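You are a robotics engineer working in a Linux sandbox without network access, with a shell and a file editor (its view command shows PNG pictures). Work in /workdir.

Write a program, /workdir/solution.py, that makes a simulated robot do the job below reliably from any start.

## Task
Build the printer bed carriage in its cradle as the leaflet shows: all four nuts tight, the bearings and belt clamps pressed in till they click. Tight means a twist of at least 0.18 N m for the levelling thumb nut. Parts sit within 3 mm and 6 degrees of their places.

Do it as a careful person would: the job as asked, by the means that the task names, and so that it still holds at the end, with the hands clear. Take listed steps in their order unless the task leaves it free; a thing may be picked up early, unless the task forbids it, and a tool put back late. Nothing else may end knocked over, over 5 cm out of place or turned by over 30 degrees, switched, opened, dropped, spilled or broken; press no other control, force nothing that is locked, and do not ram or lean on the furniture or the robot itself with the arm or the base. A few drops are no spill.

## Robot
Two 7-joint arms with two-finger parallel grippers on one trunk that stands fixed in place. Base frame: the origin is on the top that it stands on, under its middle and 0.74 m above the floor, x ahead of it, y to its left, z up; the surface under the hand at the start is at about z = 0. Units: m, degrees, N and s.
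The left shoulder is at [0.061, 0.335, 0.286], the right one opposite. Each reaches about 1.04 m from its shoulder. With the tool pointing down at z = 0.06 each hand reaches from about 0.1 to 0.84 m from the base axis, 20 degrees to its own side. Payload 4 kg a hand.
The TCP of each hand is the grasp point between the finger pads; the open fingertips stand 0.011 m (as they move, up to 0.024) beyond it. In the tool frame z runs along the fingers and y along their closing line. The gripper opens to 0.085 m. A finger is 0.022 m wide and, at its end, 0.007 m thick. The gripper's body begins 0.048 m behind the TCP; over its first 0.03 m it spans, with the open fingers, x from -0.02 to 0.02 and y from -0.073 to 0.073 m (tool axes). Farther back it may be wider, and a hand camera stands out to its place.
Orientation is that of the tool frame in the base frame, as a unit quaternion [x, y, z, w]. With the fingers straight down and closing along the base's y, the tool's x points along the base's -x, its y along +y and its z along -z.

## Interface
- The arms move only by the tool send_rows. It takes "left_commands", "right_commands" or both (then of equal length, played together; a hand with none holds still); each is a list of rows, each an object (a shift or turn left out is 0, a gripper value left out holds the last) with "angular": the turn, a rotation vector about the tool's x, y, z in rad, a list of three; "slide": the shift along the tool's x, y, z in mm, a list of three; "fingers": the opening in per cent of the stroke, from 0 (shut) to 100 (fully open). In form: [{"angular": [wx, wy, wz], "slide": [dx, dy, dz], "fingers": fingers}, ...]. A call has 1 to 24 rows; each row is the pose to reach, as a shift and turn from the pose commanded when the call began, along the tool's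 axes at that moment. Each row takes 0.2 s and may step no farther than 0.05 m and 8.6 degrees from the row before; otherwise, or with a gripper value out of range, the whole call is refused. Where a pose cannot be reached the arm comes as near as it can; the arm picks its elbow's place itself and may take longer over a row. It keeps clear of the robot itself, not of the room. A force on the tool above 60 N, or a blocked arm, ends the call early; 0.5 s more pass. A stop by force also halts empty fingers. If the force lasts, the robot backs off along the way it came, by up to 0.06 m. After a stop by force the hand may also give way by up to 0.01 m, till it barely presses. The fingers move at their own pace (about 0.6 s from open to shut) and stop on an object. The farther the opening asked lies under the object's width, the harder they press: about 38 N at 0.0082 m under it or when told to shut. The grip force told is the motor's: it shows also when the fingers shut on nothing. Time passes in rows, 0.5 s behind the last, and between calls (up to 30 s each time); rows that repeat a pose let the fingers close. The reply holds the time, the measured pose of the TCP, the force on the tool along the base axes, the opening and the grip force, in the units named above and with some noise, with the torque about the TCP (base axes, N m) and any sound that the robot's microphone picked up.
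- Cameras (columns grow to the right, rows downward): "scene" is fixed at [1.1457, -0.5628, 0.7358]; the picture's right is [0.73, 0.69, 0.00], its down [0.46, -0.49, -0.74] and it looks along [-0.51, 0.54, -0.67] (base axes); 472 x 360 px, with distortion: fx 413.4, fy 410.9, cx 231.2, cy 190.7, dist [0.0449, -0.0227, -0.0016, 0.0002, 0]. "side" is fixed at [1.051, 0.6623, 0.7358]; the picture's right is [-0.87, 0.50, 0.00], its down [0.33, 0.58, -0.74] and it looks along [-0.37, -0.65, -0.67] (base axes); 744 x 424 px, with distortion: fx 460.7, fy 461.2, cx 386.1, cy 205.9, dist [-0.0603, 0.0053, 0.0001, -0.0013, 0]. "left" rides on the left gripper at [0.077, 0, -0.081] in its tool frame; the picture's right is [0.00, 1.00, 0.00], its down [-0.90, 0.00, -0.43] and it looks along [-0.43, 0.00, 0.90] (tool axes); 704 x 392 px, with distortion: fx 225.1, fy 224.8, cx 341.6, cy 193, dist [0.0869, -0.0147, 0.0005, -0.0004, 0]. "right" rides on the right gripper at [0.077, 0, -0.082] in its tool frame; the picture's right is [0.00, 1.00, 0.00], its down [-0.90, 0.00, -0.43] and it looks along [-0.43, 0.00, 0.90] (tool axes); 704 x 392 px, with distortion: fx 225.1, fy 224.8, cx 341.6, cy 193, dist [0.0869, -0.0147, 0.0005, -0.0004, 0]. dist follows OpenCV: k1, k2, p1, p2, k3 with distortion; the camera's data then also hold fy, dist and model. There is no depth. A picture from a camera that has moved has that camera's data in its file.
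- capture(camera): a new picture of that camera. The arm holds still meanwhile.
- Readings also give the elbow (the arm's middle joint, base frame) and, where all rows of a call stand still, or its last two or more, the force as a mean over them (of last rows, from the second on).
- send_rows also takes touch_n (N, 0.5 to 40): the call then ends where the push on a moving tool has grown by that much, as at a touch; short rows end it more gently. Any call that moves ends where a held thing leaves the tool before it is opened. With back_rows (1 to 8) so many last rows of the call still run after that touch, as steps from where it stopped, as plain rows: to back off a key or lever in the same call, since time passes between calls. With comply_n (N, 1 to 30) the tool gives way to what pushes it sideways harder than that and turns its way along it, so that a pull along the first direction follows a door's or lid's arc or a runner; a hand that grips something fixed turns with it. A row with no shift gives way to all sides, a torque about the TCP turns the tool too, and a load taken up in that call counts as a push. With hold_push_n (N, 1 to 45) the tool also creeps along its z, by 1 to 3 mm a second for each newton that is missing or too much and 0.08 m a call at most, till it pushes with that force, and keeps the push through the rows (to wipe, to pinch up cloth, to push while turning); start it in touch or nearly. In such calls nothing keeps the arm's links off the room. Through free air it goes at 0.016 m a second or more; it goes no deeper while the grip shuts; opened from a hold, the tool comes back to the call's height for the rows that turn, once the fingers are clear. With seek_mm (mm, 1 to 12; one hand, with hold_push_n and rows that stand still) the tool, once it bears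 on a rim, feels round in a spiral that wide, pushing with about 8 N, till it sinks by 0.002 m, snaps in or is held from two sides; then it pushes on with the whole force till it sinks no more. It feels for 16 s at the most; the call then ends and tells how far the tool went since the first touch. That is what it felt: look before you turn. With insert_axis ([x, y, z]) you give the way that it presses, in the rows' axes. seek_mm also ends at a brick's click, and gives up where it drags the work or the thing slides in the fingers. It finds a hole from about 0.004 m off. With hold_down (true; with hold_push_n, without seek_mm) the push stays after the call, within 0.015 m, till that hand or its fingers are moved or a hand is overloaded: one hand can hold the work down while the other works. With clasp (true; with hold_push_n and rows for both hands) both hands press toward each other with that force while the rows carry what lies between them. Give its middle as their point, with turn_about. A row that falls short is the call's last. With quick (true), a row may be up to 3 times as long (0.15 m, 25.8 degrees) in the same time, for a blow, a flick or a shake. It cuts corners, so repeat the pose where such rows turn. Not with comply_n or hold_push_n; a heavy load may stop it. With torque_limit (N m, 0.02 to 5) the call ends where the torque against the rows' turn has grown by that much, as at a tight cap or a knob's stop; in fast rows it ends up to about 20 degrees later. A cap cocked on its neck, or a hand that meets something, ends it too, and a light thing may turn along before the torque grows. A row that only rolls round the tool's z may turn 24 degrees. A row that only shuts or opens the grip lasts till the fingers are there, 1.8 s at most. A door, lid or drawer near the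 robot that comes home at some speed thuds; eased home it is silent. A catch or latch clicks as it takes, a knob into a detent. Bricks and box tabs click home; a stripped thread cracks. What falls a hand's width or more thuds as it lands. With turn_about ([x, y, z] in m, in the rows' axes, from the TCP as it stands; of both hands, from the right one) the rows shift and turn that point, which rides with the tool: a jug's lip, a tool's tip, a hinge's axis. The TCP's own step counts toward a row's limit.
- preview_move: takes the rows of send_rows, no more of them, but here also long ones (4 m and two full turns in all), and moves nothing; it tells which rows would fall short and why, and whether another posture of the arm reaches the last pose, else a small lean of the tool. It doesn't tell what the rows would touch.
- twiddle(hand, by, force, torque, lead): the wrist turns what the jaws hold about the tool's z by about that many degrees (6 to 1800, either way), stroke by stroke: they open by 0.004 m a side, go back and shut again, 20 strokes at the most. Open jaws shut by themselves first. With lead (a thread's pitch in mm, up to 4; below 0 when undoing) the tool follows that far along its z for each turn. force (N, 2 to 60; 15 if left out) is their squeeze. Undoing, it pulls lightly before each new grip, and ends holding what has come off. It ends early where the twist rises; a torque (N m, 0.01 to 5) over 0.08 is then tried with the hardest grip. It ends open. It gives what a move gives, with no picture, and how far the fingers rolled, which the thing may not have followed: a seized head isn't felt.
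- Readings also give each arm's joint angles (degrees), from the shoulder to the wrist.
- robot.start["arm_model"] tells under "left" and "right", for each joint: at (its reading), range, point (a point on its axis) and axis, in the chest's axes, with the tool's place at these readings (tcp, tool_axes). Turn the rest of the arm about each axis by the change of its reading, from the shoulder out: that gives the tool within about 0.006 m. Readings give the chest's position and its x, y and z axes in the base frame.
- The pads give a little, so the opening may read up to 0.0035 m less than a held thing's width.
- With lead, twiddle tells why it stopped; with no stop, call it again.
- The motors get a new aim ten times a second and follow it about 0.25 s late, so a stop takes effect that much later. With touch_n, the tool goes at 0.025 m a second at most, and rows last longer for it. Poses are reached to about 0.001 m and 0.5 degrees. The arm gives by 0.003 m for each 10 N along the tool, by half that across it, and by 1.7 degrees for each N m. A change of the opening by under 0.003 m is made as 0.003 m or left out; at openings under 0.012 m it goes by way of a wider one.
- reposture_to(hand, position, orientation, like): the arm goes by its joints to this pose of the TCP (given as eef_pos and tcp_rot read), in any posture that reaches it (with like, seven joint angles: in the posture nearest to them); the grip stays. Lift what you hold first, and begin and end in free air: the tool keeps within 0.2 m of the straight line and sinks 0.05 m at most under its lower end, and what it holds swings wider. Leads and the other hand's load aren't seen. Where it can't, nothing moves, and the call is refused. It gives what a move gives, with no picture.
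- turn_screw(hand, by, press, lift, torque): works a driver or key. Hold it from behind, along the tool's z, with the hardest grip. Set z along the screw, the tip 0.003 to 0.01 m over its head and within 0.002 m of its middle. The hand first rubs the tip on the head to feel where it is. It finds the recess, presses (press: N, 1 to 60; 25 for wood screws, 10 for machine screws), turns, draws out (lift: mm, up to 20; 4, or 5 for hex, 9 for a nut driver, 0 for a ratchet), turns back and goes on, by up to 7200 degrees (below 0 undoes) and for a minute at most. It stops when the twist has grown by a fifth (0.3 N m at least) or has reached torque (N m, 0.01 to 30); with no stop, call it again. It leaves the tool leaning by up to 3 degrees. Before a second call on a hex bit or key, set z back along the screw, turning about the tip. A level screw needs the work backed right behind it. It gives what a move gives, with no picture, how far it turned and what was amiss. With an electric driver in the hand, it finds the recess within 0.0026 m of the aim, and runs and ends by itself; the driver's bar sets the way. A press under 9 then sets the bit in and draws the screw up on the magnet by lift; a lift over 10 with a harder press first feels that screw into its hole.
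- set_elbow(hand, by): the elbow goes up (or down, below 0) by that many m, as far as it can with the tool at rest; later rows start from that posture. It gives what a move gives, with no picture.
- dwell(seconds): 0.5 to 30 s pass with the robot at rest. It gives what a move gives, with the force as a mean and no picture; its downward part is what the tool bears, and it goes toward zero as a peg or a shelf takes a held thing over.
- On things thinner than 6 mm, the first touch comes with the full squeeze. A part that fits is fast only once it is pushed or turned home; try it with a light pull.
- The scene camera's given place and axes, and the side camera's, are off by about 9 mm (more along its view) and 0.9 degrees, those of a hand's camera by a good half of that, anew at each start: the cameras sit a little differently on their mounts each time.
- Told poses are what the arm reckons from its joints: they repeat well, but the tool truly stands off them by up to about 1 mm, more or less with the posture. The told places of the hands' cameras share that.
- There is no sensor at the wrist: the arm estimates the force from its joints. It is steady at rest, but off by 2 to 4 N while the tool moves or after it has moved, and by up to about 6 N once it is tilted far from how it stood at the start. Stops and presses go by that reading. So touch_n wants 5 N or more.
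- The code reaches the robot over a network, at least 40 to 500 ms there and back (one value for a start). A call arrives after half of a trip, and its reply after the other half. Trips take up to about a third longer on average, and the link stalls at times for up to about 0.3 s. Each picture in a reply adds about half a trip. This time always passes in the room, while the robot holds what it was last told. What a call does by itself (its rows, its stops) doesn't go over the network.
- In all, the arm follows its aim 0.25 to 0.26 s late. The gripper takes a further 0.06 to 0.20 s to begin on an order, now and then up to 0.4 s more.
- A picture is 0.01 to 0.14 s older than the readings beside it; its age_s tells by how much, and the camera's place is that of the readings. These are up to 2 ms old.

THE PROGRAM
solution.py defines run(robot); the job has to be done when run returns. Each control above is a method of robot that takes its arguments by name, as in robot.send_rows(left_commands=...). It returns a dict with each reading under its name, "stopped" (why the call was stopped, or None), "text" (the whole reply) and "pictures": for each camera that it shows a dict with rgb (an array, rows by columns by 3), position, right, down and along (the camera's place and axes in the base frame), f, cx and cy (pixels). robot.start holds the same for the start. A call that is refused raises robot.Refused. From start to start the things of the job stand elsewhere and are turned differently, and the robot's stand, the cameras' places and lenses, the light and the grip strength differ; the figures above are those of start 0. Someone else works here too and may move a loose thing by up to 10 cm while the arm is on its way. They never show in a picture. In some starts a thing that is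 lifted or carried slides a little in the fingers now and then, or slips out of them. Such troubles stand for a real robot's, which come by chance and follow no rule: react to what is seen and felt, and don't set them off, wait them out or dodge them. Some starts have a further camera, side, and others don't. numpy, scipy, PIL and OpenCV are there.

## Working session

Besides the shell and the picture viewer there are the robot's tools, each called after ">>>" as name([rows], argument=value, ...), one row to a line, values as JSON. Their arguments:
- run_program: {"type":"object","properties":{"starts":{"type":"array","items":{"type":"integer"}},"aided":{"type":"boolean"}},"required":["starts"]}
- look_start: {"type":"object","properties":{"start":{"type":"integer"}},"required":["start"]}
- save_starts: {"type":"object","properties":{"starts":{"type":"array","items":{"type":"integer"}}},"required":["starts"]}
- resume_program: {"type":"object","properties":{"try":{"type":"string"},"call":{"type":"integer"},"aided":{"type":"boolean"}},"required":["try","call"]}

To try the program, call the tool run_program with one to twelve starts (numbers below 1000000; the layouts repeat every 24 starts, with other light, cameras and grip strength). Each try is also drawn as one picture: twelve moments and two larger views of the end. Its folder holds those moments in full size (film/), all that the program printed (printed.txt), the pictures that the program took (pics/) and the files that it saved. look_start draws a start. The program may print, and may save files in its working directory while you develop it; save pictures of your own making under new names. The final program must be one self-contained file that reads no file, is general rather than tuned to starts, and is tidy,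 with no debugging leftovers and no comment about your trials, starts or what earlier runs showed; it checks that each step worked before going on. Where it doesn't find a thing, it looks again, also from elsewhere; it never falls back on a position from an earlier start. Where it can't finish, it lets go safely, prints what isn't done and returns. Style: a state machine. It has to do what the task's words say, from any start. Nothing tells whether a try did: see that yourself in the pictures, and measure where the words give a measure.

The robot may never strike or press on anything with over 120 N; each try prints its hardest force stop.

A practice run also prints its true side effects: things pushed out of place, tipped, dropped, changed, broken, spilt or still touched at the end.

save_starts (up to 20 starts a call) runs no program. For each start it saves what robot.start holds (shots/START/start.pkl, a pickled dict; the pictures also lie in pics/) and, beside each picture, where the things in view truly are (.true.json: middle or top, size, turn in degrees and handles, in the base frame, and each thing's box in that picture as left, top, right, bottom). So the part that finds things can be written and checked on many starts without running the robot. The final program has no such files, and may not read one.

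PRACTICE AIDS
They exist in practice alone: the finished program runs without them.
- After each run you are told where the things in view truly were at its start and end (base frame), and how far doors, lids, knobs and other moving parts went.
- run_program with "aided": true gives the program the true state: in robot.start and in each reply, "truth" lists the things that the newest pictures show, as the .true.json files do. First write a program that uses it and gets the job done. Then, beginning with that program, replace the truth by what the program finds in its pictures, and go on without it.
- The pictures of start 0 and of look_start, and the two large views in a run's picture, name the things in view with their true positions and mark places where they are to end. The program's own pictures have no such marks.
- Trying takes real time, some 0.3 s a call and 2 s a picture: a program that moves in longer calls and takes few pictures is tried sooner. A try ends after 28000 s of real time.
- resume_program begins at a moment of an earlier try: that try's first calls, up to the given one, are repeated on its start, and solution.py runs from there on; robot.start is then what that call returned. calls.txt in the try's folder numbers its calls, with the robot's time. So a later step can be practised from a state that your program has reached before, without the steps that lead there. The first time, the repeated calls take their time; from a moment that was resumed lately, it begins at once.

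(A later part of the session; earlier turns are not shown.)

```bash
cd /workdir; cat src/c_view.py src/d_fit.py; cat dev/hooks.py dev/x_job.py dev/build.py
```

```text
# ---------------------------------------------------------------- pictures

class View:
    """A picture with its camera's pose; `screens` are solids in front of it, such as the fingers."""

    def __init__(self, picture, gains=np.ones(3)):
        self.rgb = picture["rgb"]
        self.balance(gains)
        axes = np.column_stack([picture["right"], picture["down"], picture["along"]])
        self.pose = pose(picture["position"], Rotation.from_matrix(axes).as_rotvec())
        self.focal = np.array([picture["f"], picture.get("fy", picture["f"])], float)
        self.centre = np.array([picture["cx"], picture["cy"]], float)
        self.distortion = np.array(picture.get("dist", np.zeros(5)), float)
        self.size = np.array(self.rgb.shape[1::-1])
        self.tool = None
        self.screens = []

    @property
    def eye(self):
        return self.pose[:3, 3]

    def mount(self, mount):
        """Sets where the camera sits on the tool."""
        self.pose = self.tool @ mount

    def balance(self, gains):
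        self.rgb = (self.rgb * gains).astype(np.float32)
        self.maps = {}

    def map(self, colour):
        """How much each pixel has a colour; the last two maps are kept."""
        if colour not in self.maps:
            self.maps = dict([*list(self.maps.items())[-1:], (colour, colour(self.rgb).astype(np.float32))])
        return self.maps[colour]

    def flatten(self, points):
        """Where the points would show without the lens's distortion, per unit of focal length."""
        local = (np.asarray(points) - self.eye) @ self.pose[:3, :3]
        return local[..., :2] / np.maximum(local[..., 2:], 0.002)

    def project(self, points):
        flat = self.flatten(points)
        x, y = flat[..., 0], flat[..., 1]
        k1, k2, p1, p2, k3 = self.distortion
        square = np.minimum(x * x + y * y, 3.0)
        radial = 1 + square * (k1 + square * (k2 + square * k3))
        bent = np.stack([x * radial + 2 * p1 * x * y + p2 * (square + 2 * np.minimum(x * x, 3.0)),
                         y * radial + 2 * p2 * x * y + p1 * (square + 2 * np.minimum(y * y, 3.0))], -1)
        return bent * self.focal + self.centre

    def meet(self, pixel, height):
        """Where the sight line through a pixel comes down to a height."""
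        lens = np.array([(self.focal[0], 0, self.centre[0]), (0, self.focal[1], self.centre[1]), (0, 0, 1)])
        sight = self.pose[:3, :3] @ np.append(cv2.undistortPoints(np.array([[pixel]], float), lens, self.distortion), 1)
        return self.eye + sight * (height - self.eye[2]) / min(sight[2], -0.001)

    def inside(self, pixels, margin=0):
        return ((pixels >= margin) & (pixels <= self.size - 1 - margin)).all(-1)

    def shows(self, point, mask):
        pixel = self.project(point)
        return bool(self.inside(pixel) and mask[int(pixel[1]), int(pixel[0])])

    def paint(self, solids):
        """A mask of the pixels that these convex solids cover."""
        mask = np.zeros(self.rgb.shape[:2], np.uint8)
        for solid in solids:
            ring = solid[cv2.convexHull(self.flatten(solid).astype(np.float32), returnPoints=False)[:, 0]]
            shares = np.linspace(0, 1, 4, endpoint=False)[:, None]
            ring = (ring[:, None] + shares * (np.roll(ring, -1, 0) - ring)[:, None]).reshape(-1, 3)
            corners = np.clip(self.project(ring), -3000, 3000)
            cv2.fillPoly(mask, [np.round(corners * 16).astype(np.int32)], 1, shift=4)
        return mask > 0

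    def clear(self, screens=()):
        """A mask of the pixels that no screen hides."""
        return ~widen(self.paint([*self.screens, *screens]), 2)


class Chart:
    """A level grid over the bench, on which pictures are laid out as if seen from straight above."""

    def __init__(self, middle, half_size, cell, height):
        self.cell, self.height = cell, height
        self.origin = np.asarray(middle[:2]) - half_size
        xs, ys = (np.arange(int(2 * half / cell) + 1) * cell for half in np.broadcast_to(half_size, 2))
        self.points = np.stack(np.broadcast_arrays(self.origin[0] + xs[:, None], self.origin[1] + ys, height), -1)

    def overlay(self, views, colour, screens=()):
        """How much each cell has a colour, as a mean over the views that show it; steep and near views count most."""
        total, weights = 0.0, 1e-6
        for view in views:
            pixels = view.project(self.points).astype(np.float32)
            shown = cv2.remap(view.clear(screens).astype(np.float32), pixels, None, cv2.INTER_NEAREST)
            weight = shown * (view.eye[2] / norm(self.points - view.eye) ** 2) ** 2
            total = total + weight * cv2.remap(view.map(colour), pixels, None, cv2.INTER_LINEAR)
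            weights = weights + weight
        return (total / weights).astype(np.float32)


def widen(mask, pixels):
    return cv2.dilate(mask.astype(np.uint8), np.ones((2 * pixels + 1, 2 * pixels + 1), np.uint8)) > 0


def soft(value, low, high):
    """0 at `low` and beyond, rising to 1 at `high` and beyond."""
    return np.clip((value - low) / (high - low), 0, 1)


# ---------------------------------------------------------------- fitting drawings to pictures

def match(chart, evidence, wanted, unwanted, yaws):
    """The place where the evidence fills the wanted shapes and avoids the others; gives its pose and score."""
    half = int(max(norm(solid[:, :2]).max() for solid in wanted + unwanted) / chart.cell) + 1
    best = (np.eye(4), -np.inf)
    for yaw in yaws:
        masks = np.zeros((2, 2 * half + 1, 2 * half + 1), np.float32)
        for mask, solids in zip(masks, (wanted, unwanted)):
            for solid in solids:
                corners = carry(spin(Z, yaw), solid)[:, 1::-1] / chart.cell + half
                cv2.fillConvexPoly(mask, cv2.convexHull(np.round(corners * 16).astype(np.int32)), 1, shift=4)
        masks[1] *= 1 - masks[0]
        kernel = masks[0] / masks[0].sum() - masks[1] / masks[1].sum()
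        scores = cv2.filter2D(evidence, -1, kernel, borderType=cv2.BORDER_CONSTANT)
        cell = np.unravel_index(scores.argmax(), scores.shape)
        if scores[cell] > best[1]:
            best = (shift(*chart.points[cell][:2]) @ spin(Z, yaw), float(scores[cell]))
    return best


def outline(view, solids, screens, spacing=2.5):
    """Points on the visible outline of a group of convex solids, and the outward directions in the picture."""
    hulls = []
    for solid in [*solids, *screens]:
        flat = view.flatten(solid) * view.focal[0]
        order = cv2.convexHull(flat.astype(np.float32), returnPoints=False)[:, 0]
        sides = np.roll(flat[order], -1, 0) - flat[order]
        lengths = np.maximum(norm(sides), 1e-6)
        hulls.append((solid[order], flat[order], sides[:, ::-1] * (1, -1) / lengths[:, None], lengths))
    points, normals = [], []
    for index, (ring, _, outward, lengths) in enumerate(hulls[:len(solids)]):
        ends = np.cumsum(lengths)
        along = np.arange(spacing / 2, ends[-1], max(spacing, ends[-1] / 400))
        side = np.searchsorted(ends, along)
        shares = 1 - (ends[side] - along) / lengths[side]
        samples = ring[side] + shares[:, None] * (np.roll(ring, -1, 0) - ring)[side]
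        probes = view.flatten(samples) * view.focal[0] + 1.5 * outward[side]
        keep = view.inside(view.project(samples), 6)
        for other, (_, corners, walls, _) in enumerate(hulls):
            if other != index:
                keep &= (probes @ walls.T - (corners * walls).sum(1)).max(1) > (1.0 if other < len(solids) else 2.5)
        points.append(samples[keep])
        normals.append(outward[side][keep])
    return np.vstack(points), np.vstack(normals)


def sample_across(image, pixels, normals, steps):
    """The image along short lines through the pixels, averaged over a narrow band."""
    lines = pixels[:, None] + steps[:, None] * normals[:, None]
    sideways = normals[:, None, ::-1] * (1, -1)
    return np.mean([cv2.remap(image, (lines + side * sideways).astype(np.float32), None, cv2.INTER_LINEAR,
                              borderMode=cv2.BORDER_REPLICATE) for side in (-0.8, 0, 0.8)], 0)


def find_edges(rgb, likeness, pixels, normals, reach):
    """Where a colour ends along each normal, to a fraction of a pixel, and whether it clearly ends there."""
    steps = np.arange(-reach - 1.5, reach + 1.6, 0.5)
    profile = sample_across(likeness, pixels, normals, steps)
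    drops = (profile[:, :-6] - profile[:, 6:]) * (1 - 0.25 * (steps[3:-3] / reach) ** 2)
    edges = pixels + steps[3:-3][drops.argmax(1), None] * normals
    found = drops.max(1) > 0.3
    window = np.arange(-2.25, 2.3, 0.5)
    for _ in range(2):
        colours = sample_across(rgb, edges, normals, window)
        inner, outer = colours[:, :1], colours[:, -1:]
        share = ((colours - outer) * (inner - outer)).sum(-1) / (((inner - outer) ** 2).sum(-1) + 1e-9)
        edges = edges + np.clip(0.5 * share.sum(1) - 2.5, -1, 1)[:, None] * normals
    return edges, found


def measure_outline(view, layers, place, reach, screens=()):
    """Pairs points of a drawing with the edges in the picture: points, normals, edges and how many were sought."""
    pairs, sought = [np.zeros((0, 7))], 0
    for layer in layers:
        points, normals = outline(view, placed(place, layer.solids),
                                  [*placed(place, layer.screens), *view.screens, *screens])
        if len(points):
            edges, found = find_edges(view.rgb, view.map(layer.colour), view.project(points), normals, reach)
            pairs.append(np.hstack([carry(inverse(place), points), normals, edges])[found])
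            sought += len(points)
    pairs = np.vstack(pairs)
    return pairs[:, :3], pairs[:, 3:5], pairs[:, 5:], sought


Layer = namedtuple("Layer", "colour solids screens", defaults=((),))
Fit = namedtuple("Fit", "pose support count")


def fit(views, layers, guess, frame, spread, reaches=(6, 4, 2, 2), screens=()):
    """Moves a drawing till its outline lies on the edges in the pictures.

    `spread` tells how far the guess may be off along and about the axes of `frame`, in millimetres and degrees.
    The support is the share of the outline that ends up on an edge.
    """
    def moved(change):
        return frame @ pose(change[:3] * spread[:3] * MM, change[3:] * spread[3:] * DEG) @ inverse(frame) @ guess

    def misses(change):
        place = moved(change)
        return np.concatenate([((view.project(carry(place, points)) - edges) * normals).sum(1)
                               for view, (points, normals, edges, _) in zip(views, pairs)])

    change = np.zeros(6)
    for reach in reaches:
        pairs = [measure_outline(view, layers, moved(change), reach, screens) for view in views]
        if sum(len(pair[0]) for pair in pairs) < 6:
            return Fit(guess, 0.0, 0)
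        for scale in (reach / 2, reach / 4, max(reach / 8, 0.5), max(reach / 8, 0.5)):
            miss = misses(change)
            slopes = np.column_stack([(misses(change + 0.01 * step) - miss) / 0.01 for step in np.eye(6)])
            weighted = slopes.T / (1 + (miss / scale) ** 2)
            change = change - np.linalg.solve(weighted @ slopes + np.eye(6), weighted @ miss + change)
    count = int((np.abs(misses(change)) < 1.0).sum())
    return Fit(moved(change), count / sum(pair[3] for pair in pairs), count)


def resemblance(views, layer, place, clear):
    """How well a colour fills the shape of a drawing and ends at its outline, from 0 to 1.

    `clear` holds for each view the mask of the pixels that nothing hides.
    """
    scores = []
    for view in views:
        corners = view.project(carry(place, np.vstack(layer.solids)))
        if view.inside(corners).mean() < 0.5:
            continue
        left, top = np.maximum(corners.min(0).astype(int) - 8, 0)
        right, bottom = corners.max(0).astype(int) + 9
        window = np.s_[top:bottom, left:right]
        shape = view.paint(placed(place, layer.solids))[window]
        likeness, shown = view.map(layer.colour)[window], clear[view][window]
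        if (shape & shown).sum() > 0.5 * shape.sum():
            rim = widen(shape, int(np.clip(np.sqrt(shape.sum()) / 4, 2, 7))) & ~shape & shown
            scores.append(likeness[shape & shown].mean() - likeness[rim].sum() / max(rim.sum(), 1))
    return float(np.mean(scores or [0.0]))


def calibrate(views, mount, cradle):
    """Finds how a hand's camera sits on the tool from views of the cradle's mat; gives that and the cradle."""
    def unpack(values):
        return (mount @ pose(values[:3] * MM, values[3:6] * DEG),
                cradle @ pose((*values[6:8] * MM, 0), Z * values[8] * DEG))

    def misses(values):
        camera, place = unpack(values)
        for view in views:
            view.mount(camera)
        return np.concatenate([((view.project(carry(place, points)) - edges) * normals).sum(1) + values[9]
                               for view, (points, normals, edges, _) in zip(views, pairs)] + [0.05 * values])

    values = np.zeros(10)
    for reach in (16, 10, 5, 3, 2):
        pairs = [measure_outline(view, MAT, unpack(values)[1], reach) for view in views]
        values = least_squares(misses, values, loss="soft_l1", f_scale=0.3).x
        support = (np.abs(misses(values)) < 0.8).sum() / (sum(pair[3] for pair in pairs) + 10)
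    if support < 0.6:
        raise Trouble("the cradle's mat does not show clearly")
    return unpack(values)
# ---- development hooks
import pickle, time, traceback, base64, zlib, io
np.set_printoptions(precision=2, suppress=True, linewidth=200)
DEV = {'calls': 0, 'views': 0, 'station': None}
LOG = open('log.txt', 'w')
KINDS = {k.name: k for k in (*FLAT, *SMALL)}
def log(*a):
    st = DEV['station']
    print('[%d %.0fs]' % (DEV['calls'], st.readings.get('clock', 0) if st else 0), *a, file=LOG, flush=True)
def say(*a):
    log(*a); print(*a)
def show6(T):
    return '(%s | %s)' % (' '.join('%.1f' % v for v in T[:3, 3] * 1e3), ' '.join('%.1f' % v for v in turn_of(T) / DEG))
def truth_of(st, name, near):
    ts = [t for t in st.readings.get('truth', []) if name in t['name']]
    if not ts: return None
    t = min(ts, key=lambda t: norm(np.array(t['centre'])[:2] - near[:2]))
    return t['centre'], t['yaw'], t['tilt']
_capture = Arm.capture
def _dev_capture(self):
    robot = self.station.robot
    self.rest()
    reply = robot.capture(camera=self.hand); DEV['calls'] += 1
    if 'truth' in reply: self.station.readings['truth'] = reply['truth']
    view = self.view_of(reply['pictures'][self.hand])
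    DEV['views'] += 1
    view.number = DEV['views']
    ok, png = cv2.imencode('.png', reply['pictures'][self.hand]['rgb'])
    pickle.dump({**view.__dict__, 'rgb': png, 'maps': {}, 'hand': self.hand, 'opening': self.opening, 'joints': self.joints, 'gains': self.gains,
                 'truth': reply.get('truth'), 'state': freeze(self.station)}, open(f'view{view.number:03d}.pkl', 'wb'))
    log('view', view.number, self.hand)
    return view
Arm.capture = _dev_capture
_call = Station.call
def _dev_call(self, name, **a):
    DEV['station'] = self
    DEV['calls'] += 1
    r = _call(self, name, **a)
    hand = a.get('hand') or ('left' if 'left_commands' in a else 'right' if 'right_commands' in a else None)
    arm = [x for x in self.arms if x.hand == hand]
    extra = {k: v for k, v in a.items() if k not in ('left_commands', 'right_commands', 'position', 'orientation', 'like', 'hand')}
    known = {k for k in r if k.startswith(('left_', 'right_', 'chest'))} | {'text', 'pictures', 'truth', 'clock', 'stopped'} | {k for k in r if 'allow a turn' in k}
    if name == 'dwell' and a['seconds'] == 0.5: return r
    log(name, hand, len(a.get(f'{hand}_commands', ())) or '', extra or '', *([np.round(arm[0].tool[:3, 3] * 1e3, 1), 'F', arm[0].reading('force'), 'T', arm[0].reading('torque'), 'w%.1f' % (arm[0].opening * 1e3), 'g%.0f' % arm[0].reading('grasp_force')] if arm else []),
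        (r['stopped'] or '')[:110], {k: r[k] for k in r if k not in known} or '')
    return r
Station.call = _dev_call
_measure = Station.measure
def _dev_measure(self, part, views, *a, **k):
    before = part.pose
    try: r = _measure(self, part, views, *a, **k)
    except Trouble as e:
        log('measure failed', e); raise
    log('measure', part.kind.name, 'sup %.2f n %d' % (r.support, r.count), 'moved', show6(inverse(pose(before[:3, 3])) @ part.pose @ inverse(before) @ pose(before[:3, 3])), 'mid', part.middle * 1e3, 'yaw %.1f' % (yaw_of(part.pose) / DEG), 'truth', truth_of(self, part.kind.name, part.middle))
    return r
Station.measure = _dev_measure
class _P(pickle.Pickler):
    def persistent_id(self, o):
        if isinstance(o, Kind): return ('kind', o.name)
        if DEV['station'] is not None and o is DEV['station'].robot: return ('robot', '')
        if isinstance(o, type) and globals().get(o.__name__) is o and o.__module__ == Station.__module__: return ('class', o.__name__)
        return None
def freeze(obj):
    st = DEV['station']
    if st is None: return None
    keep = st.readings; st.readings = {k: v for k, v in keep.items() if k not in ('pictures', 'text')}
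    f = io.BytesIO()
    try: _P(f).dump(obj)
    finally: st.readings = keep
    return zlib.compress(f.getvalue())
def thaw(data, robot):
    class U(pickle.Unpickler):
        def persistent_load(self, p): return KINDS[p[1]] if p[0] == 'kind' else robot if p[0] == 'robot' else globals()[p[1]]
    return U(io.BytesIO(zlib.decompress(data))).load()
def checkpoint(name, obj):
    pickle.dump((DEV['calls'], freeze(obj)), open(f'state_{name}.pkl', 'wb')); log('CHECKPOINT', name, DEV['calls'])
def resumed(robot):
    if 'RESUME' not in globals(): return None
    DEV['calls'], data = pickle.loads(base64.b64decode(RESUME))
    obj = thaw(data, robot)
    st = obj[0] if isinstance(obj, tuple) else getattr(obj, 'station', obj)
    for a in st.arms:
        if not hasattr(a, 'aim'): a.aim = a.tool
    DEV['station'] = st
    return obj
_sight = Hold.sight
def _dev_sight(self, view):
    f = _sight(self, view)
    mid = carry(view.tool @ self.seat, middle_of(self.part.kind.bulk))
    t = truth_of(self.station, self.part.kind.name, mid)
    log('sight', self.part.kind.name, 'sup %.2f n %d' % (f.support, f.count), 'slip', show6(f.pose @ inverse(self.seen)), 'true-seat', t and ((np.array(t[0]) - mid) * 1e3, t[2]))
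    return f
Hold.sight = _dev_sight
_plan = plan_move
def plan_move(station, part, *a, **k):
    t = time.time(); m = _plan(station, part, *a, **k)
    f = lambda T: round(np.degrees(np.arctan2(T[2, 0], -T[2, 2])))
    log('PLAN', part.kind.name, m.arm.hand, 'w%.0f' % (m.grasp.width * 1e3), 'lean', f(m.start), f(m.end), 'from', m.start[:3, 3] * 1e3, 'to', m.end[:3, 3] * 1e3, 'goal', m.goal, 'cost %.1f' % m.cost, '%.1fs' % (time.time() - t))
    return m
_insert = Hold.insert
def _dev_insert(self, place, depth):
    r = _insert(self, place, depth); log('INSERT', self.part.kind.name, '%.1f' % (r * 1e3), 'off', (self.part.pose - place)[:2, 3] * 1e3); return r
Hold.insert = _dev_insert
_tighten = tighten; _stroke = stroke; REC = []
def stroke(swing, place, span):
    t = _stroke(swing, place, span); REC.append((span, t)); return t
def tighten(swing, axis):
    REC.clear()
    try: _tighten(swing, axis)
    finally:
        short = [t for s, t in REC if s < 0.5]
        log('TIGHTEN', swing.arm.hand, 'span %.0f' % (swing.span / DEG), 'turns %.1f' % (sum(s for s, t in REC if s > 0.5) / 2 / np.pi), 'twist', ' '.join('%.0f%s' % (100 * t, 's' if s < 0.5 else '') for s, t in REC), 'mean %.0f' % (100 * np.mean(short[-8:] or [0])), '|')
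def dev_run(job, state):
    n = 0
    while state is not None:
        name = state.__name__
        if name != 'choose': log('STATE', name, getattr(job.due, 'name', None))
        if name == 'choose' and job.station.cradle is not None:
            checkpoint('c%04d' % DEV['calls'], job)
        try: state = state()
        except Trouble as e:
            log('TROUBLE', e); state = quiet(job.after, e)
            n += 1
            if n > globals().get('MAX_TROUBLES', 6): say('too many'); return
_stock = Station.take_stock
def _dev_stock(self, views):
    _stock(self, views); log('STOCK', [(p.kind.name.split()[-1], *np.round(p.middle * 1e3).astype(int).tolist()) for p in self.parts if not p.fitted])
Station.take_stock = _dev_stock
def run(robot):
    try:
        job = resumed(robot)
        if job is None:
            job = Job(robot); DEV['station'] = job.station; state = job.locate
        else:
            if not isinstance(job, Job):
                st = job[0] if isinstance(job, tuple) else job
                st.clicked = False; st.failed_holds = Counter()
                for p in st.parts: p.fast = p.fitted
                job = Job.__new__(Job); job.__dict__.update(station=st, hold=None, swing=None, views=[], troubles=0)
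            state = job.choose
        if 'prepare' in globals(): state = prepare(job) or state
        dev_run(job, state)
        import resource; log('END', 'rss', resource.getrusage(0).ru_maxrss // 1024, 'cpu %.0f' % time.process_time())
    except Exception:
        log(traceback.format_exc()); print(traceback.format_exc()[-150:])

def quiet(f, *a):
    import contextlib
    with contextlib.redirect_stdout(io.StringIO()): return f(*a)
import sys,glob,base64,pickle
files=[a for a in sys.argv[1:] if a.endswith('.py')]; states=[a for a in sys.argv[1:] if a.endswith('.pkl')]
parts=[open(f).read().rstrip('\n')+'\n' for f in sorted(glob.glob('/workdir/src/*.py'))]+[open('/workdir/dev/'+f).read() for f in files]
for s in states:
    d=open(s,'rb').read(); parts.append('RESUME = %r\n'%base64.b64encode(d).decode()); print('resume at call',pickle.loads(d)[0])
src='\n\n'.join(parts)
compile(src,'solution.py','exec')
open('/workdir/solution.py','w').write(src); print(len(src.splitlines()),'lines')
```

```bash
cd /workdir; cat dev/t_sim.py dev/sum.py dev/slips.py dev/load.py dev/sv.py; ls runs; du -sh runs; df -h . | tail -1
```

```text
"""kinematic dry run of the whole job: planning and routing only"""
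from t_plan import *
import copy, contextlib, io, traceback
class Fake:
    class Refused(Exception): pass
    def __init__(s,start): s.start=start; s.st=None; s.time=0; s.held=None
    def put(s,arm,T,width=None):
        j,strain=arm.kinematics.solve(T); h=arm.hand
        r={f'{h}_eef_pos':T[:3,3],f'{h}_tcp_rot':Rotation.from_matrix(T[:3,:3]).as_quat(),'stopped':None,'heard':None}
        if np.isfinite(strain[0]): r[f'{h}_joint angles']=np.degrees(j[0])
        return r
    def send_rows(s,left_commands=None,right_commands=None,**k):
        arm=s.st.arms[0 if left_commands else 1]; rows=left_commands or right_commands; assert 1<=len(rows)<=24
        prev=np.eye(4)
        for r in rows:
            T=pose(np.array(r['slide'])*MM,r['angular']); d=inverse(prev)@T; prev=T
            assert norm(d[:3,3])<=0.05 and norm(turn_of(d))<=8.6*DEG,('step',d)
        s.time+=0.2*len(rows)+1
        T=arm.aim@T
        if k.get('touch_n',0)>20: T=arm.aim
        r=s.put(arm,T); f=rows[-1].get('fingers')
        if k.get('touch_n',0)>20: r['heard']='snap'
        if f is not None:
            w=f/100*STROKE; hold=JOB.hold
            if w==0 and hold is not None: r[f'{arm.hand}_width']=hold.grasp.width-0.0005; r[f'{arm.hand}_grasp_force']=38; r[f'{arm.hand}_torque']=[0,0,.3]
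            else: r[f'{arm.hand}_width']=w; r[f'{arm.hand}_grasp_force']=0; r[f'{arm.hand}_torque']=[0,0,0]
        return r
    def reposture_to(s,hand,position,orientation,like):
        s.time+=4; return s.put(s.st.arms[hand=='right'],pose(position,Rotation.from_quat(orientation).as_rotvec()))
    def dwell(s,seconds): s.time+=seconds; return {'stopped':None}
class V:
    def __init__(s,tool): s.tool=tool
Arm.capture=lambda self: V(self.tool)
Station.measure=lambda self,part,views: None
def _inspect(self,part):
    self.view_closely(part.middle)
    if part.kind is BEARING: part.pose=self.resting(part.pose)
Station.inspect=_inspect
Hold.sight=lambda self,view: Fit(self.seen,1.0,10)
def _cal(self,arm):
    assert len(self.view_cradle(arm))>=3; self.view_bench(arm,OVERVIEW,0.33); arm.cradle=self.cradle; return []
Station.calibrate=_cal
def _stock(self,views):
    if not self.parts: self.parts=TRUE_PARTS
Station.take_stock=_stock
def find_leaflet(views,bench): return TRUE_LEAFLET
import load
load.find_leaflet=find_leaflet
_pm=load.plan_move
def pm(station,part,*a):
    m=_pm(station,part,*a); OUT.append(part.kind.name.split()[-1][:2]+':'+describe(m)); return m
load.plan_move=pm
def jitter(st,rng):
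    """the co-worker moves some loose things"""
    for p in st.parts:
        if p.kind is REST or rng.random()>0.3: continue
        for _ in range(50):
            a=rng.uniform(0,6.28); d=rng.uniform(0.03,0.1); T=shift(d*np.cos(a),d*np.sin(a))@p.pose@inverse(p.kind.rests[0])@spin(Z,rng.uniform(-.5,.5))@p.kind.rests[0]
            if p.kind is BEARING: T[2,3]=0.0075
            room=st.obstacles(None,[p],parked=True); B=moved_balls(T,balls_of(p.kind.bulk)); c=carry(inverse(st.bench),B[:,:3])
            if room.gaps(B).min()>0.02 and c[:,0].max()<0.16 and abs(c[:,1]).max()<0.6: p.pose=T; break
def dry(s,seed=None):
    global JOB,TRUE_PARTS,TRUE_LEAFLET,OUT
    w=world(s); OUT=[]
    if seed is not None: jitter(w,np.random.default_rng(seed*100+s))
    TRUE_PARTS,TRUE_LEAFLET=w.parts,w.leaflet
    robot=Fake(w.robot.start); JOB=job=Job(robot); robot.st=st=job.station
    st.set_cradle(w.cradle); st.working=[a for a in st.arms if norm(a.kinematics.shoulder[:2]-st.cradle[:2,3])<0.88]
    f=io.StringIO(); t=time.time()
    with contextlib.redirect_stdout(f):
        try: job.run(job.calibrate)
        except Exception: print(traceback.format_exc()[-600:])
    print(s,'moves',len(OUT),'t %.0f cpu %.0f'%(robot.time,time.time()-t),f.getvalue().replace('\n',' ')[:500],flush=True)
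    if VERBOSE: print('   ',' | '.join(OUT))
VERBOSE='-v' in sys.argv
if __name__=='__main__':
    args=[a for a in sys.argv[1:] if a!='-v']; seed=None
    if args and args[0].startswith('j'): seed=int(args.pop(0)[1:])
    for s in (map(int,args) if args else range(24)): dry(s,seed)
# sum.py run-prefix [-v]
import glob,sys,re
for d in sorted(glob.glob(f'/workdir/runs/{sys.argv[1]}*'),key=lambda d:int(d.split('start')[1])):
    try: L=open(d+'/log.txt').read().split('\n')
    except Exception: print(d,'no log'); continue
    ins=[l.split('INSERT ')[1].split(' off')[0].split() for l in L if 'INSERT' in l]
    g=[int(m) for l in L for m in re.findall(r' g(\d+) ',l)]
    print('==',d.split('/')[-1],L[-2][:60] if len(L)>1 else '','| grip',max(g or [0]),'| moves',sum('PLAN' in l for l in L),'seeks',sum("'seek_mm'" in l for l in L))
    print('   ins',' '.join(i[-2][:2]+i[-1] for i in ins),'| nuts',' '.join(re.search(r'turns (\S+)',l).group(1)+'/'+l.split(' |')[0].split()[-1] for l in L if 'TIGHTEN' in l))
    for l in L:
        if 'TROUBLE' in l or 'Error' in l or ('heard' in l and 'snap' not in l): print('   ',l[:20] if 'heard' in l else '', l[l.index('heard'):][:60] if 'heard' in l else l[:130])
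import re,glob,sys
import numpy as np
for f in sorted(glob.glob(f'/workdir/runs/{sys.argv[1]}*/log.txt')):
    for l in open(f):
        if ' sight ' in l and 'true-seat (' in l:
            m=re.search(r'true-seat \(array\(\[(.*?)\]\), (\d+)',l)
            if not m: continue
            v=np.array([float(x) for x in m.group(1).split(',')]); t=int(m.group(2))
            if np.linalg.norm(v[:2])>2.8 or abs(v[2])>1.8 or 3<t<87: print(f.split('/')[-2],l.strip()[:170].replace('array',''))
import glob,pickle,sys,time
exec(''.join(open(f).read()+'\n' for f in sorted(glob.glob('/workdir/src/*.py'))))
from truth import truth
np.set_printoptions(precision=3,suppress=True,linewidth=200)
def loadview(run,n):
    v=View.__new__(View); v.__dict__.update(pickle.load(open(f'/workdir/runs/{run}/view{n:03d}.pkl','rb')))
    if v.rgb.ndim<3: v.raw=cv2.imdecode(v.rgb,1); v.rgb=v.raw; v.balance(v.gains); return v
    if 'raw' not in v.__dict__: v.raw=v.rgb
    v.rgb=v.raw.astype(np.float32); v.maps={}; return v
import zlib,io
def thaw(data):
    K={k.name:k for k in (*FLAT,*SMALL)}
    class U(pickle.Unpickler):
        def persistent_load(self,p): return K[p[1]] if p[0]=='kind' else None if p[0]=='robot' else globals()[p[1]]
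    return U(io.BytesIO(zlib.decompress(data))).load()
def show6(T): return '(%s | %s)' % (' '.join('%.1f' % v for v in T[:3, 3] * 1e3), ' '.join('%.1f' % v for v in turn_of(T) / DEG))
def show(ims,cols=2,scale=1,out='/workdir/v/a.png'):
    ims=[np.asarray(i) for i in ims]
    ims=[(np.clip(i,0,1)*255).astype(np.uint8) if i.dtype!=np.uint8 else i for i in ims]
    ims=[np.dstack([i]*3) if i.ndim==2 else i for i in ims]
    ims=[cv2.resize(i,None,fx=scale,fy=scale,interpolation=cv2.INTER_AREA if scale<1 else cv2.INTER_CUBIC) for i in ims]
    H=max(i.shape[0] for i in ims);W=max(i.shape[1] for i in ims)
    im=np.zeros((H*((len(ims)+cols-1)//cols),W*cols,3),np.uint8)
    for k,i in enumerate(ims): im[k//cols*H:k//cols*H+i.shape[0],k%cols*W:k%cols*W+i.shape[1]]=i
    cv2.imwrite(out,im[:,:,::-1])
SURVEYS={int(r.split('start')[1]):r.split('/')[-1] for r in sorted(glob.glob('/workdir/runs/00[78]_*'))}
def survey(s):
    info=pickle.load(open(f'/workdir/runs/{SURVEYS[s]}/info.pkl','rb'))
    for h,i in info.items():
        for k in('calib','survey'):
            i[k]=[loadview(SURVEYS[s],n) for n in i[k]]
            for v in i[k]: v.correct(i['correction'])
    return info

def oldview(run,name,hand):
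    d=pickle.load(open(f'/workdir/runs/{run}/{name}.pkl','rb'))
    info=pickle.load(open('/workdir/runs/007_start0/info2.pkl','rb'))
    v=View(d['pic'],info[hand][0],np.array([1.08,1,.94])); v.raw=d['pic']['rgb']
    v.tool=pose(d['pos'],Rotation.from_matrix(d['rot']).as_rotvec()); v.screens=placed(v.tool,finger_solids(0.085)); return v
def draw(v,layers,place,screens=(),zoom=3,half=None,at=None):
    im=cv2.resize(v.raw,None,fx=zoom,fy=zoom,interpolation=cv2.INTER_CUBIC); allp=[]
    for L,c in zip(layers,[(0,255,255),(255,0,255),(255,255,0)]):
        pts,_=outline(v,placed(place,L.solids),[*placed(place,L.screens),*v.screens,*screens])
        if not len(pts): continue
        px=v.project(pts); allp.append(px)
        for p in (px+0.5)*zoom-0.5: cv2.circle(im,(int(round(p[0]*16)),int(round(p[1]*16))),12,c,-1,cv2.LINE_AA,4)
    if half:
        c=v.project(place[:3,3]) if at is None else at
        if allp and at is None: a=np.vstack(allp); c=(a.min(0)+a.max(0))/2
        h=np.broadcast_to(half,2)
        x,y=np.clip(c,h,v.size-h).astype(int); im=im[(y-h[1])*zoom:(y+h[1])*zoom,(x-h[0])*zoom:(x+h[0])*zoom]
    return im
def survey2(s):
    """survey views with the joint calibration and colour gains"""
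    import os
    info=survey(s); f=f'/workdir/runs/{SURVEYS[s]}/info2.pkl'
    if not os.path.exists(f): pickle.dump({h:calibrate(i['calib']+i['survey'],i['cradle']) for h,i in info.items()},open(f,'wb'))
    for h,(c,C) in pickle.load(open(f,'rb')).items():
        i=info[h]; i['correction'],i['cradle']=c,C
        for v in i['calib']+i['survey']: v.correct(c)
        i['gains']=colour_gains(i['calib'],C)
        for v in i['calib']+i['survey']: v.balance(i['gains'])
    return info
# sv.py run crop(x0,y0,x1,y1 or -) zoom cols n...
from load import *
run=sys.argv[1]; c=None if sys.argv[2]=='-' else list(map(int,sys.argv[2].split(',')))
ims=[]
for n in sys.argv[5:]:
    im=loadview(run,int(n)).raw
    if c: im=im[c[1]:c[3],c[0]:c[2]]
    ims.append(np.ascontiguousarray(im))
show(ims,int(sys.argv[4]),float(sys.argv[3]))
003_start7
004_start0
005_start0
006_start0
007_start0
007_start7
008_start1
008_start10
008_start12
008_start15
008_start19
008_start21
008_start22
008_start5
008_start6
008_start9
009_start0
010_start0
011_start0
012_start0
013_start0
014_start0
015_start0
016_start0
017_start0
018_start0
019_start0
020_start1
020_start2
020_start3
020_start4
020_start5
020_start6
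020_start7
020_start8
021_start5
022_start5
023_start10
023_start11
023_start12
023_start13
023_start14
023_start15
023_start16
023_start17
023_start18
023_start9
2.1G	runs
/dev/vda        252G  3.6G   78G   5% /
```

```bash
cd /workdir; grep -n "touch_n': 2[4]\|touch_n': 3\|touch_n': 40" runs/023_start*/log.txt | cut -c1-330 | head -60
```

```text
runs/023_start10/log.txt:880:[825 1907s] send_rows right 23 {'touch_n': 24} [647.1 -80.4  78.9] F [ 0.4 -3.5  2. ] T [ 0.54 -0.07  0.15] w0.0 g23 stopped in row 13 (right hand): the force on the tool changed by as much as was asked; the commanded pose now  {'heard': 'snap', 'stopped in row 13 (right hand)': "the force on the too
runs/023_start10/log.txt:926:[865 1991s] send_rows right 23 {'touch_n': 24} [738.5 -81.8  80.9] F [ 0.1 -0.7 -0.7] T [ 0.25 -0.41  0.28] w0.0 g23 stopped in row 15 (right hand): the force on the tool changed by as much as was asked; the commanded pose now  {'heard': 'snap', 'stopped in row 15 (right hand)': "the force on the too
runs/023_start10/log.txt:1008:[940 2160s] send_rows right 23 {'touch_n': 24} [ 690.  -103.4   81.1] F [ 0.5 -1.3  1.2] T [0.22 0.   0.19] w0.0 g23 stopped in row 13 (right hand): the force on the tool changed by as much as was asked; the commanded pose now  {'heard': 'snap', 'stopped in row 13 (right hand)': "the force on the to
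runs/023_start10/log.txt:1088:[1013 2314s] send_rows right 23 {'touch_n': 24} [692.3 -49.4  82.3] F [-0.7 -3.9  0.2] T [ 0.58 -0.19 -0.02] w0.0 g19 stopped in row 13 (right hand): the force on the tool changed by as much as was asked; the commanded pose now  {'heard': 'snap', 'stopped in row 13 (right hand)': "the force on the t
runs/023_start11/log.txt:933:[879 1767s] send_rows left 23 {'touch_n': 24} [646.6  69.9  78.8] F [0.4 0.3 0.9] T [-0.03  0.04  0.06] w0.0 g24 stopped in row 13 (left hand): the force on the tool changed by as much as was asked; the commanded pose now l {'heard': 'snap', 'stopped in row 13 (left hand)': "the force on the tool cha
runs/023_start11/log.txt:977:[917 1838s] send_rows left 23 {'touch_n': 24} [738.1  68.9  80.9] F [-2.2 -0.3  1.6] T [ 0.   -0.04 -0.04] w0.0 g28 stopped in row 14 (left hand): the force on the tool changed by as much as was asked; the commanded pose now l {'heard': 'snap', 'stopped in row 14 (left hand)': "the force on the tool 
runs/023_start11/log.txt:1125:[1055 2101s] send_rows left 23 {'touch_n': 24} [693.8  39.3  82.5] F [-0.7  0.6  0.5] T [-0.03 -0.05 -0.01] w0.0 g24 stopped in row 14 (left hand): the force on the tool changed by as much as was asked; the commanded pose now l {'heard': 'snap', 'stopped in row 14 (left hand)': "the force on the too
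runs/023_start11/log.txt:1199:[1122 2234s] send_rows left 23 {'touch_n': 24} [690.9  91.6  81.4] F [-1.8  0.2  3.3] T [ 0.23 -0.02 -0.05] w0.0 g24 stopped in row 13 (left hand): the force on the tool changed by as much as was asked; the commanded pose now l {'heard': 'snap', 'stopped in row 13 (left hand)': "the force on the too
runs/023_start12/log.txt:854:[800 1818s] send_rows left 23 {'touch_n': 24} [646.5 120.   78.6] F [-1.6  1.6  2. ] T [-0.24 -0.06  0.11] w0.0 g26 stopped in row 12 (left hand): the force on the tool changed by as much as was asked; the commanded pose now l {'heard': 'snap', 'stopped in row 12 (left hand)': "the force on the tool 
runs/023_start12/log.txt:901:[841 1905s] send_rows left 23 {'touch_n': 24} [741.4 116.9  79.9] F [-1.8  2.4  2.9] T [-0.34 -0.17  0.12] w0.0 g27 stopped in row 14 (left hand): the force on the tool changed by as much as was asked; the commanded pose now l {'heard': 'snap', 'stopped in row 14 (left hand)': "the force on the tool 
runs/023_start12/log.txt:1005:[937 2102s] send_rows left 23 {'touch_n': 24} [690.5 141.7  80.9] F [-0.9 -0.8  2.3] T [ 0.13 -0.12  0.07] w0.0 g23 stopped in row 13 (left hand): the force on the tool changed by as much as was asked; the commanded pose now l {'heard': 'snap', 'stopped in row 13 (left hand)': "the force on the tool
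runs/023_start12/log.txt:1110:[1034 2302s] send_rows left 23 {'touch_n': 24} [690.3  96.8  81.1] F [1.2 0.4 1.3] T [-0.07  0.29  0.09] w0.0 g26 stopped in row 13 (left hand): the force on the tool changed by as much as was asked; the commanded pose now l {'heard': 'snap', 'stopped in row 13 (left hand)': "the force on the tool c
runs/023_start13/log.txt:908:[849 1737s] send_rows right 23 {'touch_n': 24} [647.  -79.2  79.8] F [-3.   0.5  1.8] T [-0.2  -0.03  0.1 ] w0.0 g28 stopped in row 13 (right hand): the force on the tool changed by as much as was asked; the commanded pose now  {'heard': 'snap', 'stopped in row 13 (right hand)': "the force on the too
runs/023_start13/log.txt:947:[882 1803s] send_rows right 23 {'touch_n': 24} [738.3 -81.3  81.9] F [-3.7  0.1  4.4] T [-0.19  0.09 -0.06] w0.0 g27 stopped in row 14 (right hand): the force on the tool changed by as much as was asked; the commanded pose now  {'heard': 'snap', 'stopped in row 14 (right hand)': "the force on the too
runs/023_start13/log.txt:1028:[956 1948s] send_rows right 23 {'touch_n': 24} [ 690.2 -103.1   81.7] F [-2.4  0.8  1.9] T [-0.28 -0.03 -0.04] w0.0 g27 stopped in row 13 (right hand): the force on the tool changed by as much as was asked; the commanded pose now  {'heard': 'snap', 'stopped in row 13 (right hand)': "the force on the
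runs/023_start13/log.txt:1131:[1051 2138s] send_rows right 23 {'touch_n': 24} [693.1 -49.   83. ] F [-4.3  1.5  3.6] T [-0.27 -0.11 -0.14] w0.0 g24 stopped in row 13 (right hand): the force on the tool changed by as much as was asked; the commanded pose now  {'heard': 'snap', 'stopped in row 13 (right hand)': "the force on the t
runs/023_start14/log.txt:993:[939 2055s] send_rows right 23 {'touch_n': 24} [647.3 -29.5  79. ] F [-2.5 -1.   1.1] T [ 0.1  -0.21  0.09] w0.0 g27 stopped in row 13 (right hand): the force on the tool changed by as much as was asked; the commanded pose now  {'heard': 'snap', 'stopped in row 13 (right hand)': "the force on the too
runs/023_start14/log.txt:1042:[982 2147s] send_rows right 23 {'touch_n': 24} [737.3 -27.2  81. ] F [-1.9  0.   3.6] T [-0.35  0.19  0.09] w0.0 g26 stopped in row 15 (right hand): the force on the tool changed by as much as was asked; the commanded pose now  {'heard': 'snap', 'stopped in row 15 (right hand)': "the force on the to
runs/023_start14/log.txt:1117:[1050 2304s] send_rows right 23 {'touch_n': 24} [691.4 -44.5  82.4] F [-2.5  0.2  3.1] T [-0.11 -0.19  0.08] w0.0 g27 stopped in row 14 (right hand): the force on the tool changed by as much as was asked; the commanded pose now  {'heard': 'snap', 'stopped in row 14 (right hand)': "the force on the t
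runs/023_start14/log.txt:1228:[1153 2512s] send_rows right 23 {'touch_n': 24} [696.5  -2.3  82.6] F [-0.3  0.1  3.1] T [-0.23  0.13  0.  ] w0.0 g28 stopped in row 14 (right hand): the force on the tool changed by as much as was asked; the commanded pose now  {'heard': 'snap', 'stopped in row 14 (right hand)': "the force on the t
runs/023_start15/log.txt:1012:[961 2069s] send_rows right 23 {'touch_n': 24} [652.3  15.9  80.4] F [-1.4 -1.4  0.8] T [-0.02 -0.17  0.07] w0.0 g30 stopped in row 13 (right hand): the force on the tool changed by as much as was asked; the commanded pose now  {'heard': 'snap', 'stopped in row 13 (right hand)': "the force on the to
runs/023_start15/log.txt:1180:[1117 2398s] send_rows left 23 {'touch_n': 24} [737.5  16.1  80.6] F [ 0.7 -0.9  3.7] T [ 0.39  0.14 -0.1 ] w0.0 g27 stopped in row 15 (left hand): the force on the tool changed by as much as was asked; the commanded pose now l {'heard': 'snap', 'stopped in row 15 (left hand)': "the force on the too
runs/023_start15/log.txt:1286:[1215 2592s] send_rows left 23 {'touch_n': 24} [695.   34.3  82.2] F [ 0.5 -0.7  4. ] T [ 0.45  0.16 -0.02] w0.0 g27 stopped in row 13 (left hand): the force on the tool changed by as much as was asked; the commanded pose now l {'heard': 'snap', 'stopped in row 13 (left hand)': "the force on the too
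runs/023_start15/log.txt:1396:[1325 2825s] send_rows right 23 {'touch_n': 24} [697.2  -0.4  83.9] F [-2.1  0.3  3.2] T [-0.19 -0.18  0.11] w0.0 g27 stopped in row 14 (right hand): the force on the tool changed by as much as was asked; the commanded pose now  {'stopped in row 14 (right hand)': "the force on the tool changed by as
runs/023_start15/log.txt:1398:[1327 2830s] send_rows right 22 {'touch_n': 32} [694.9  -0.9  82.6] F [-0.9  1.   1.8] T [-0.2   0.12  0.12] w0.0 g27 stopped in row 16 (right hand): the force on the tool changed by as much as was asked; the commanded pose now  {'heard': 'snap', 'stopped in row 16 (right hand)': "the force on the t
runs/023_start16/log.txt:823:[770 1727s] send_rows right 23 {'touch_n': 24} [595.7 -29.8  78.4] F [-0.1 -0.3  0.7] T [0.04 0.04 0.04] w0.0 g22 stopped in row 13 (right hand): the force on the tool changed by as much as was asked; the commanded pose now  {'heard': 'snap', 'stopped in row 13 (right hand)': "the force on the tool c
runs/023_start16/log.txt:873:[814 1817s] send_rows right 23 {'touch_n': 24} [689.9 -32.5  79.5] F [-1.6 -0.1  2.3] T [ 0.   -0.01  0.04] w0.0 g17 stopped in row 13 (right hand): the force on the tool changed by as much as was asked; the commanded pose now  {'heard': 'snap', 'stopped in row 13 (right hand)': "the force on the too
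runs/023_start16/log.txt:981:[914 2022s] send_rows right 23 {'touch_n': 24} [638.7 -53.4  80.7] F [-0.1 -0.9  1.6] T [ 0.05  0.04 -0.04] w0.0 g21 stopped in row 13 (right hand): the force on the tool changed by as much as was asked; the commanded pose now  {'heard': 'snap', 'stopped in row 13 (right hand)': "the force on the too
runs/023_start16/log.txt:1076:[1001 2204s] send_rows right 23 {'touch_n': 24} [639.7  -8.   80.7] F [-1.1 -0.4  1.9] T [ 0.09 -0.01  0.04] w0.0 g17 stopped in row 13 (right hand): the force on the tool changed by as much as was asked; the commanded pose now  {'heard': 'snap', 'stopped in row 13 (right hand)': "the force on the t
runs/023_start17/log.txt:828:[775 1819s] send_rows right 23 {'touch_n': 24} [ 597.5 -130.7   79.4] F [-2.2  0.3  3.5] T [-0.03 -0.26  0.04] w0.0 g34 stopped in row 11 (right hand): the force on the tool changed by as much as was asked; the commanded pose now  {'heard': 'snap', 'stopped in row 11 (right hand)': "the force on the 
runs/023_start17/log.txt:874:[815 1896s] send_rows right 23 {'touch_n': 24} [ 684.9 -131.4   79.4] F [-2.4  0.9  2.2] T [-0.19 -0.13  0.07] w0.0 g34 stopped in row 12 (right hand): the force on the tool changed by as much as was asked; the commanded pose now  {'heard': 'snap', 'stopped in row 12 (right hand)': "the force on the 
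runs/023_start17/log.txt:950:[884 2051s] send_rows right 23 {'touch_n': 24} [ 641.5 -154.2   81.8] F [-2.8  1.4  1.5] T [-0.16 -0.4   0.15] w0.0 g32 stopped in row 12 (right hand): the force on the tool changed by as much as was asked; the commanded pose now  {'heard': 'snap', 'stopped in row 12 (right hand)': "the force on the 
runs/023_start17/log.txt:1033:[960 2217s] send_rows right 23 {'touch_n': 24} [ 642.1 -108.    81.8] F [-2.9  1.7  1.9] T [-0.33 -0.35  0.06] w0.0 g34 stopped in row 12 (right hand): the force on the tool changed by as much as was asked; the commanded pose now  {'heard': 'snap', 'stopped in row 12 (right hand)': "the force on the
runs/023_start18/log.txt:943:[897 2073s] send_rows left 23 {'touch_n': 24} [703.6  16.1  79.6] F [-0.4  0.5  0.5] T [-0.33  0.26  0.08] w0.0 g27 stopped in row 14 (left hand): the force on the tool changed by as much as was asked; the commanded pose now l {'heard': 'snap', 'stopped in row 14 (left hand)': "the force on the tool 
runs/023_start18/log.txt:992:[940 2174s] send_rows left 23 {'touch_n': 24} [786.2  18.6  81. ] F [-3.   0.9 -0.1] T [-0.33 -0.2   0.07] w0.0 g30 stopped in row 15 (left hand): the force on the tool changed by as much as was asked; the commanded pose now l {'heard': 'snap', 'stopped in row 15 (left hand)': "the force on the tool 
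runs/023_start18/log.txt:1072:[1013 2336s] send_rows right 23 {'touch_n': 24} [745.   -0.6  83.4] F [0.2 0.6 1.7] T [-0.25  0.32  0.07] w0.0 g27 stopped in row 15 (right hand): the force on the tool changed by as much as was asked; the commanded pose now  {'heard': 'snap', 'stopped in row 15 (right hand)': "the force on the tool
runs/023_start9/log.txt:927:[873 1970s] send_rows left 23 {'touch_n': 24} [703.   74.4  79.8] F [-0.6  3.4  4.1] T [-0.63  0.08 -0.07] w0.0 g28 stopped in row 14 (left hand): the force on the tool changed by as much as was asked; the commanded pose now l {'heard': 'snap', 'stopped in row 14 (left hand)': "the force on the tool c
runs/023_start9/log.txt:974:[914 2077s] send_rows left 23 {'touch_n': 24} [796.3  69.9  62.4] F [ 8.9  1.8 17.2] T [-0.37  0.02  0.02] w0.0 g25  {'heard': 'snap'}
```

```bash
cd /workdir; grep -rhoi "[a-z ]*out of reach[^}]*" runs/*/log.txt runs/*/printed.txt 2>/dev/null | cut -c1-330 | sort | uniq -c | sort -rn | head -8; echo; grep -h "stopped in row" runs/023*/log.txt | sed 's/.*(.*hand).: //' | cut -c1-420 | sed 's/[0-9.]\+/N/g' | sort | uniq -c | sort -rn | head; python3 dev/sum.py 023
```

```text
      3 left hand out of reach, approached as far as the arm can': 'row 1 (row 1: joint 7 at its end (1 is at the shoulder); short by 0.0 m and 3.0 degrees)'

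     68 "the force on the tool changed by as much as was asked; the commanded pose now lies on the row's line, as far along as the tool got"}
      5 'it sank and bears again, or is held from two sides; the commanded pose is now the measured one'}
      2 [N Ns] TROUBLE the right arm did not arrive: stopped in row N (right hand): the held thing left the tool; the commanded pose is now the measured one
      2 'the held thing left the tool; the commanded pose is now the measured one'}
== 023_start9 [1326 2993s] END rss 255 cpu 50 | grip 36 | moves 24 seeks 0
   ins be-0.2 sp-0.1 sp0.1 sp-0.4 sp0.0 pl0.1 nu0.1 nu0.5 nu0.3 nu0.0 be-0.5 be2.8 | nuts 7.0/42 7.0/30 7.0/21 7.0/38
     [915 2079s] TROUBLE the left arm did not arrive: it fell short
     [1017 2305s] TROUBLE the carriage plate is not where it should be
     [1067 2413s] TROUBLE the fingers met something beside the belt clamp
     [1105 2498s] TROUBLE the fingers met something beside the belt clamp
     [1209 2720s] TROUBLE the carriage plate is not where it should be
     [1267 2853s] TROUBLE the carriage plate is not where it should be
     [1326 2993s] TROUBLE the carriage plate is not where it should be
== 023_start10 [1017 2326s] END rss 225 cpu 28 | grip 30 | moves 18 seeks 0
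   ins be0.2 sp-0.2 sp0.1 sp-0.3 sp0.0 pl0.4 nu-0.1 nu-0.3 nu-0.4 nu0.1 be-0.2 be-0.1 cl1.3 cl1.4 | nuts 7.0/22 7.0/31 7.0/30 7.0/38
== 023_start11 [1125 2243s] END rss 254 cpu 37 | grip 35 | moves 20 seeks 1
   ins be0.4 sp-0.2 sp-0.5 sp-0.1 sp0.5 pl0.5 nu0.2 nu0.0 nu-0.3 nu-0.0 be-0.0 be-0.1 cl1.3 cl-0.8 | nuts 7.0/38 7.0/17 9.0/31 7.0/33
     [819 1655s] TROUBLE the linear bearing is not where it should be
     [939 1885s] TROUBLE the fingers met something beside the belt clamp
== 023_start12 [1037 2312s] END rss 230 cpu 31 | grip 34 | moves 19 seeks 1
   ins be-0.0 sp-0.3 sp-0.2 sp0.1 sp-0.3 pl0.6 nu0.2 nu0.2 nu-0.6 nu0.5 be-0.4 be0.0 cl0.9 cl1.3 | nuts 7.0/20 7.0/32 7.0/24 7.0/36
== 023_start13 [1055 2149s] END rss 255 cpu 38 | grip 35 | moves 20 seeks 1
   ins be-0.2 sp0.2 sp0.1 sp-0.0 sp1.2 pl1.2 nu-0.0 nu0.3 nu0.9 nu0.5 be0.1 be-0.1 cl1.5 cl0.9 | nuts 7.0/29 7.0/31 7.0/31 7.0/12
     [128 224s] TROUBLE the right arm did not arrive: stopped in row 15 (right hand): the held thing left the tool; the commanded pose 
     [671 1352s] TROUBLE the fingers missed the thumb nut
== 023_start14 [1157 2524s] END rss 303 cpu 37 | grip 38 | moves 21 seeks 0
   ins be-0.1 sp-0.0 sp0.1 sp-0.1 sp0.9 pl1.0 nu0.3 nu0.2 nu0.1 nu-0.1 be-0.5 be0.1 cl1.2 cl1.5 | nuts 7.0/33 7.0/30 7.0/42 7.0/43
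     [194 401s] TROUBLE the right arm did not arrive: stopped in row 23 (right hand): the held thing left the tool; the commanded pose 
     [482 1001s] TROUBLE the fingers missed the thumb nut
== 023_start15 [1331 2842s] END rss 250 cpu 44 | grip 38 | moves 22 seeks 0
   ins be0.1 sp-0.4 sp0.1 sp0.1 sp0.2 pl0.6 nu-0.0 nu0.2 nu0.0 nu0.1 be-0.1 be0.1 cl1.4 cl1.1 | nuts 7.0/41 9.0/25 7.0/24 7.0/13
     [319 633s] TROUBLE the thumb nut is not where it should be
     [993 2137s] TROUBLE the carriage plate is not where it should be
     [1048 2251s] TROUBLE the carriage plate is not where it should be
== 023_start16 [1005 2216s] END rss 233 cpu 30 | grip 28 | moves 19 seeks 0
   ins be-0.3 sp-0.0 sp-0.3 sp-0.6 sp-0.6 pl0.7 nu0.4 nu0.5 nu0.3 nu-0.1 be0.1 be-0.4 cl1.2 cl2.4 | nuts 7.0/32 7.0/31 7.0/22 7.0/24
== 023_start17 [963 2226s] END rss 234 cpu 27 | grip 43 | moves 17 seeks 0
   ins be0.1 sp-0.4 sp0.2 sp0.1 sp0.5 pl0.4 nu0.4 nu-0.4 nu0.3 nu0.3 be0.3 be-0.0 cl0.8 cl1.2 | nuts 7.0/30 7.0/23 7.0/29 7.0/54
== 023_start18 [1081 2486s] END rss 231 cpu 29 | grip 38 | moves 17 seeks 2
   ins be-0.4 sp-0.3 sp-0.1 sp0.1 sp-0.7 pl0.2 nu-0.0 nu0.1 nu-0.0 nu-0.6 be-0.1 be-0.3 cl1.2 cl-0.1 | nuts 7.0/39 7.0/12 7.0/40 7.0/34
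```

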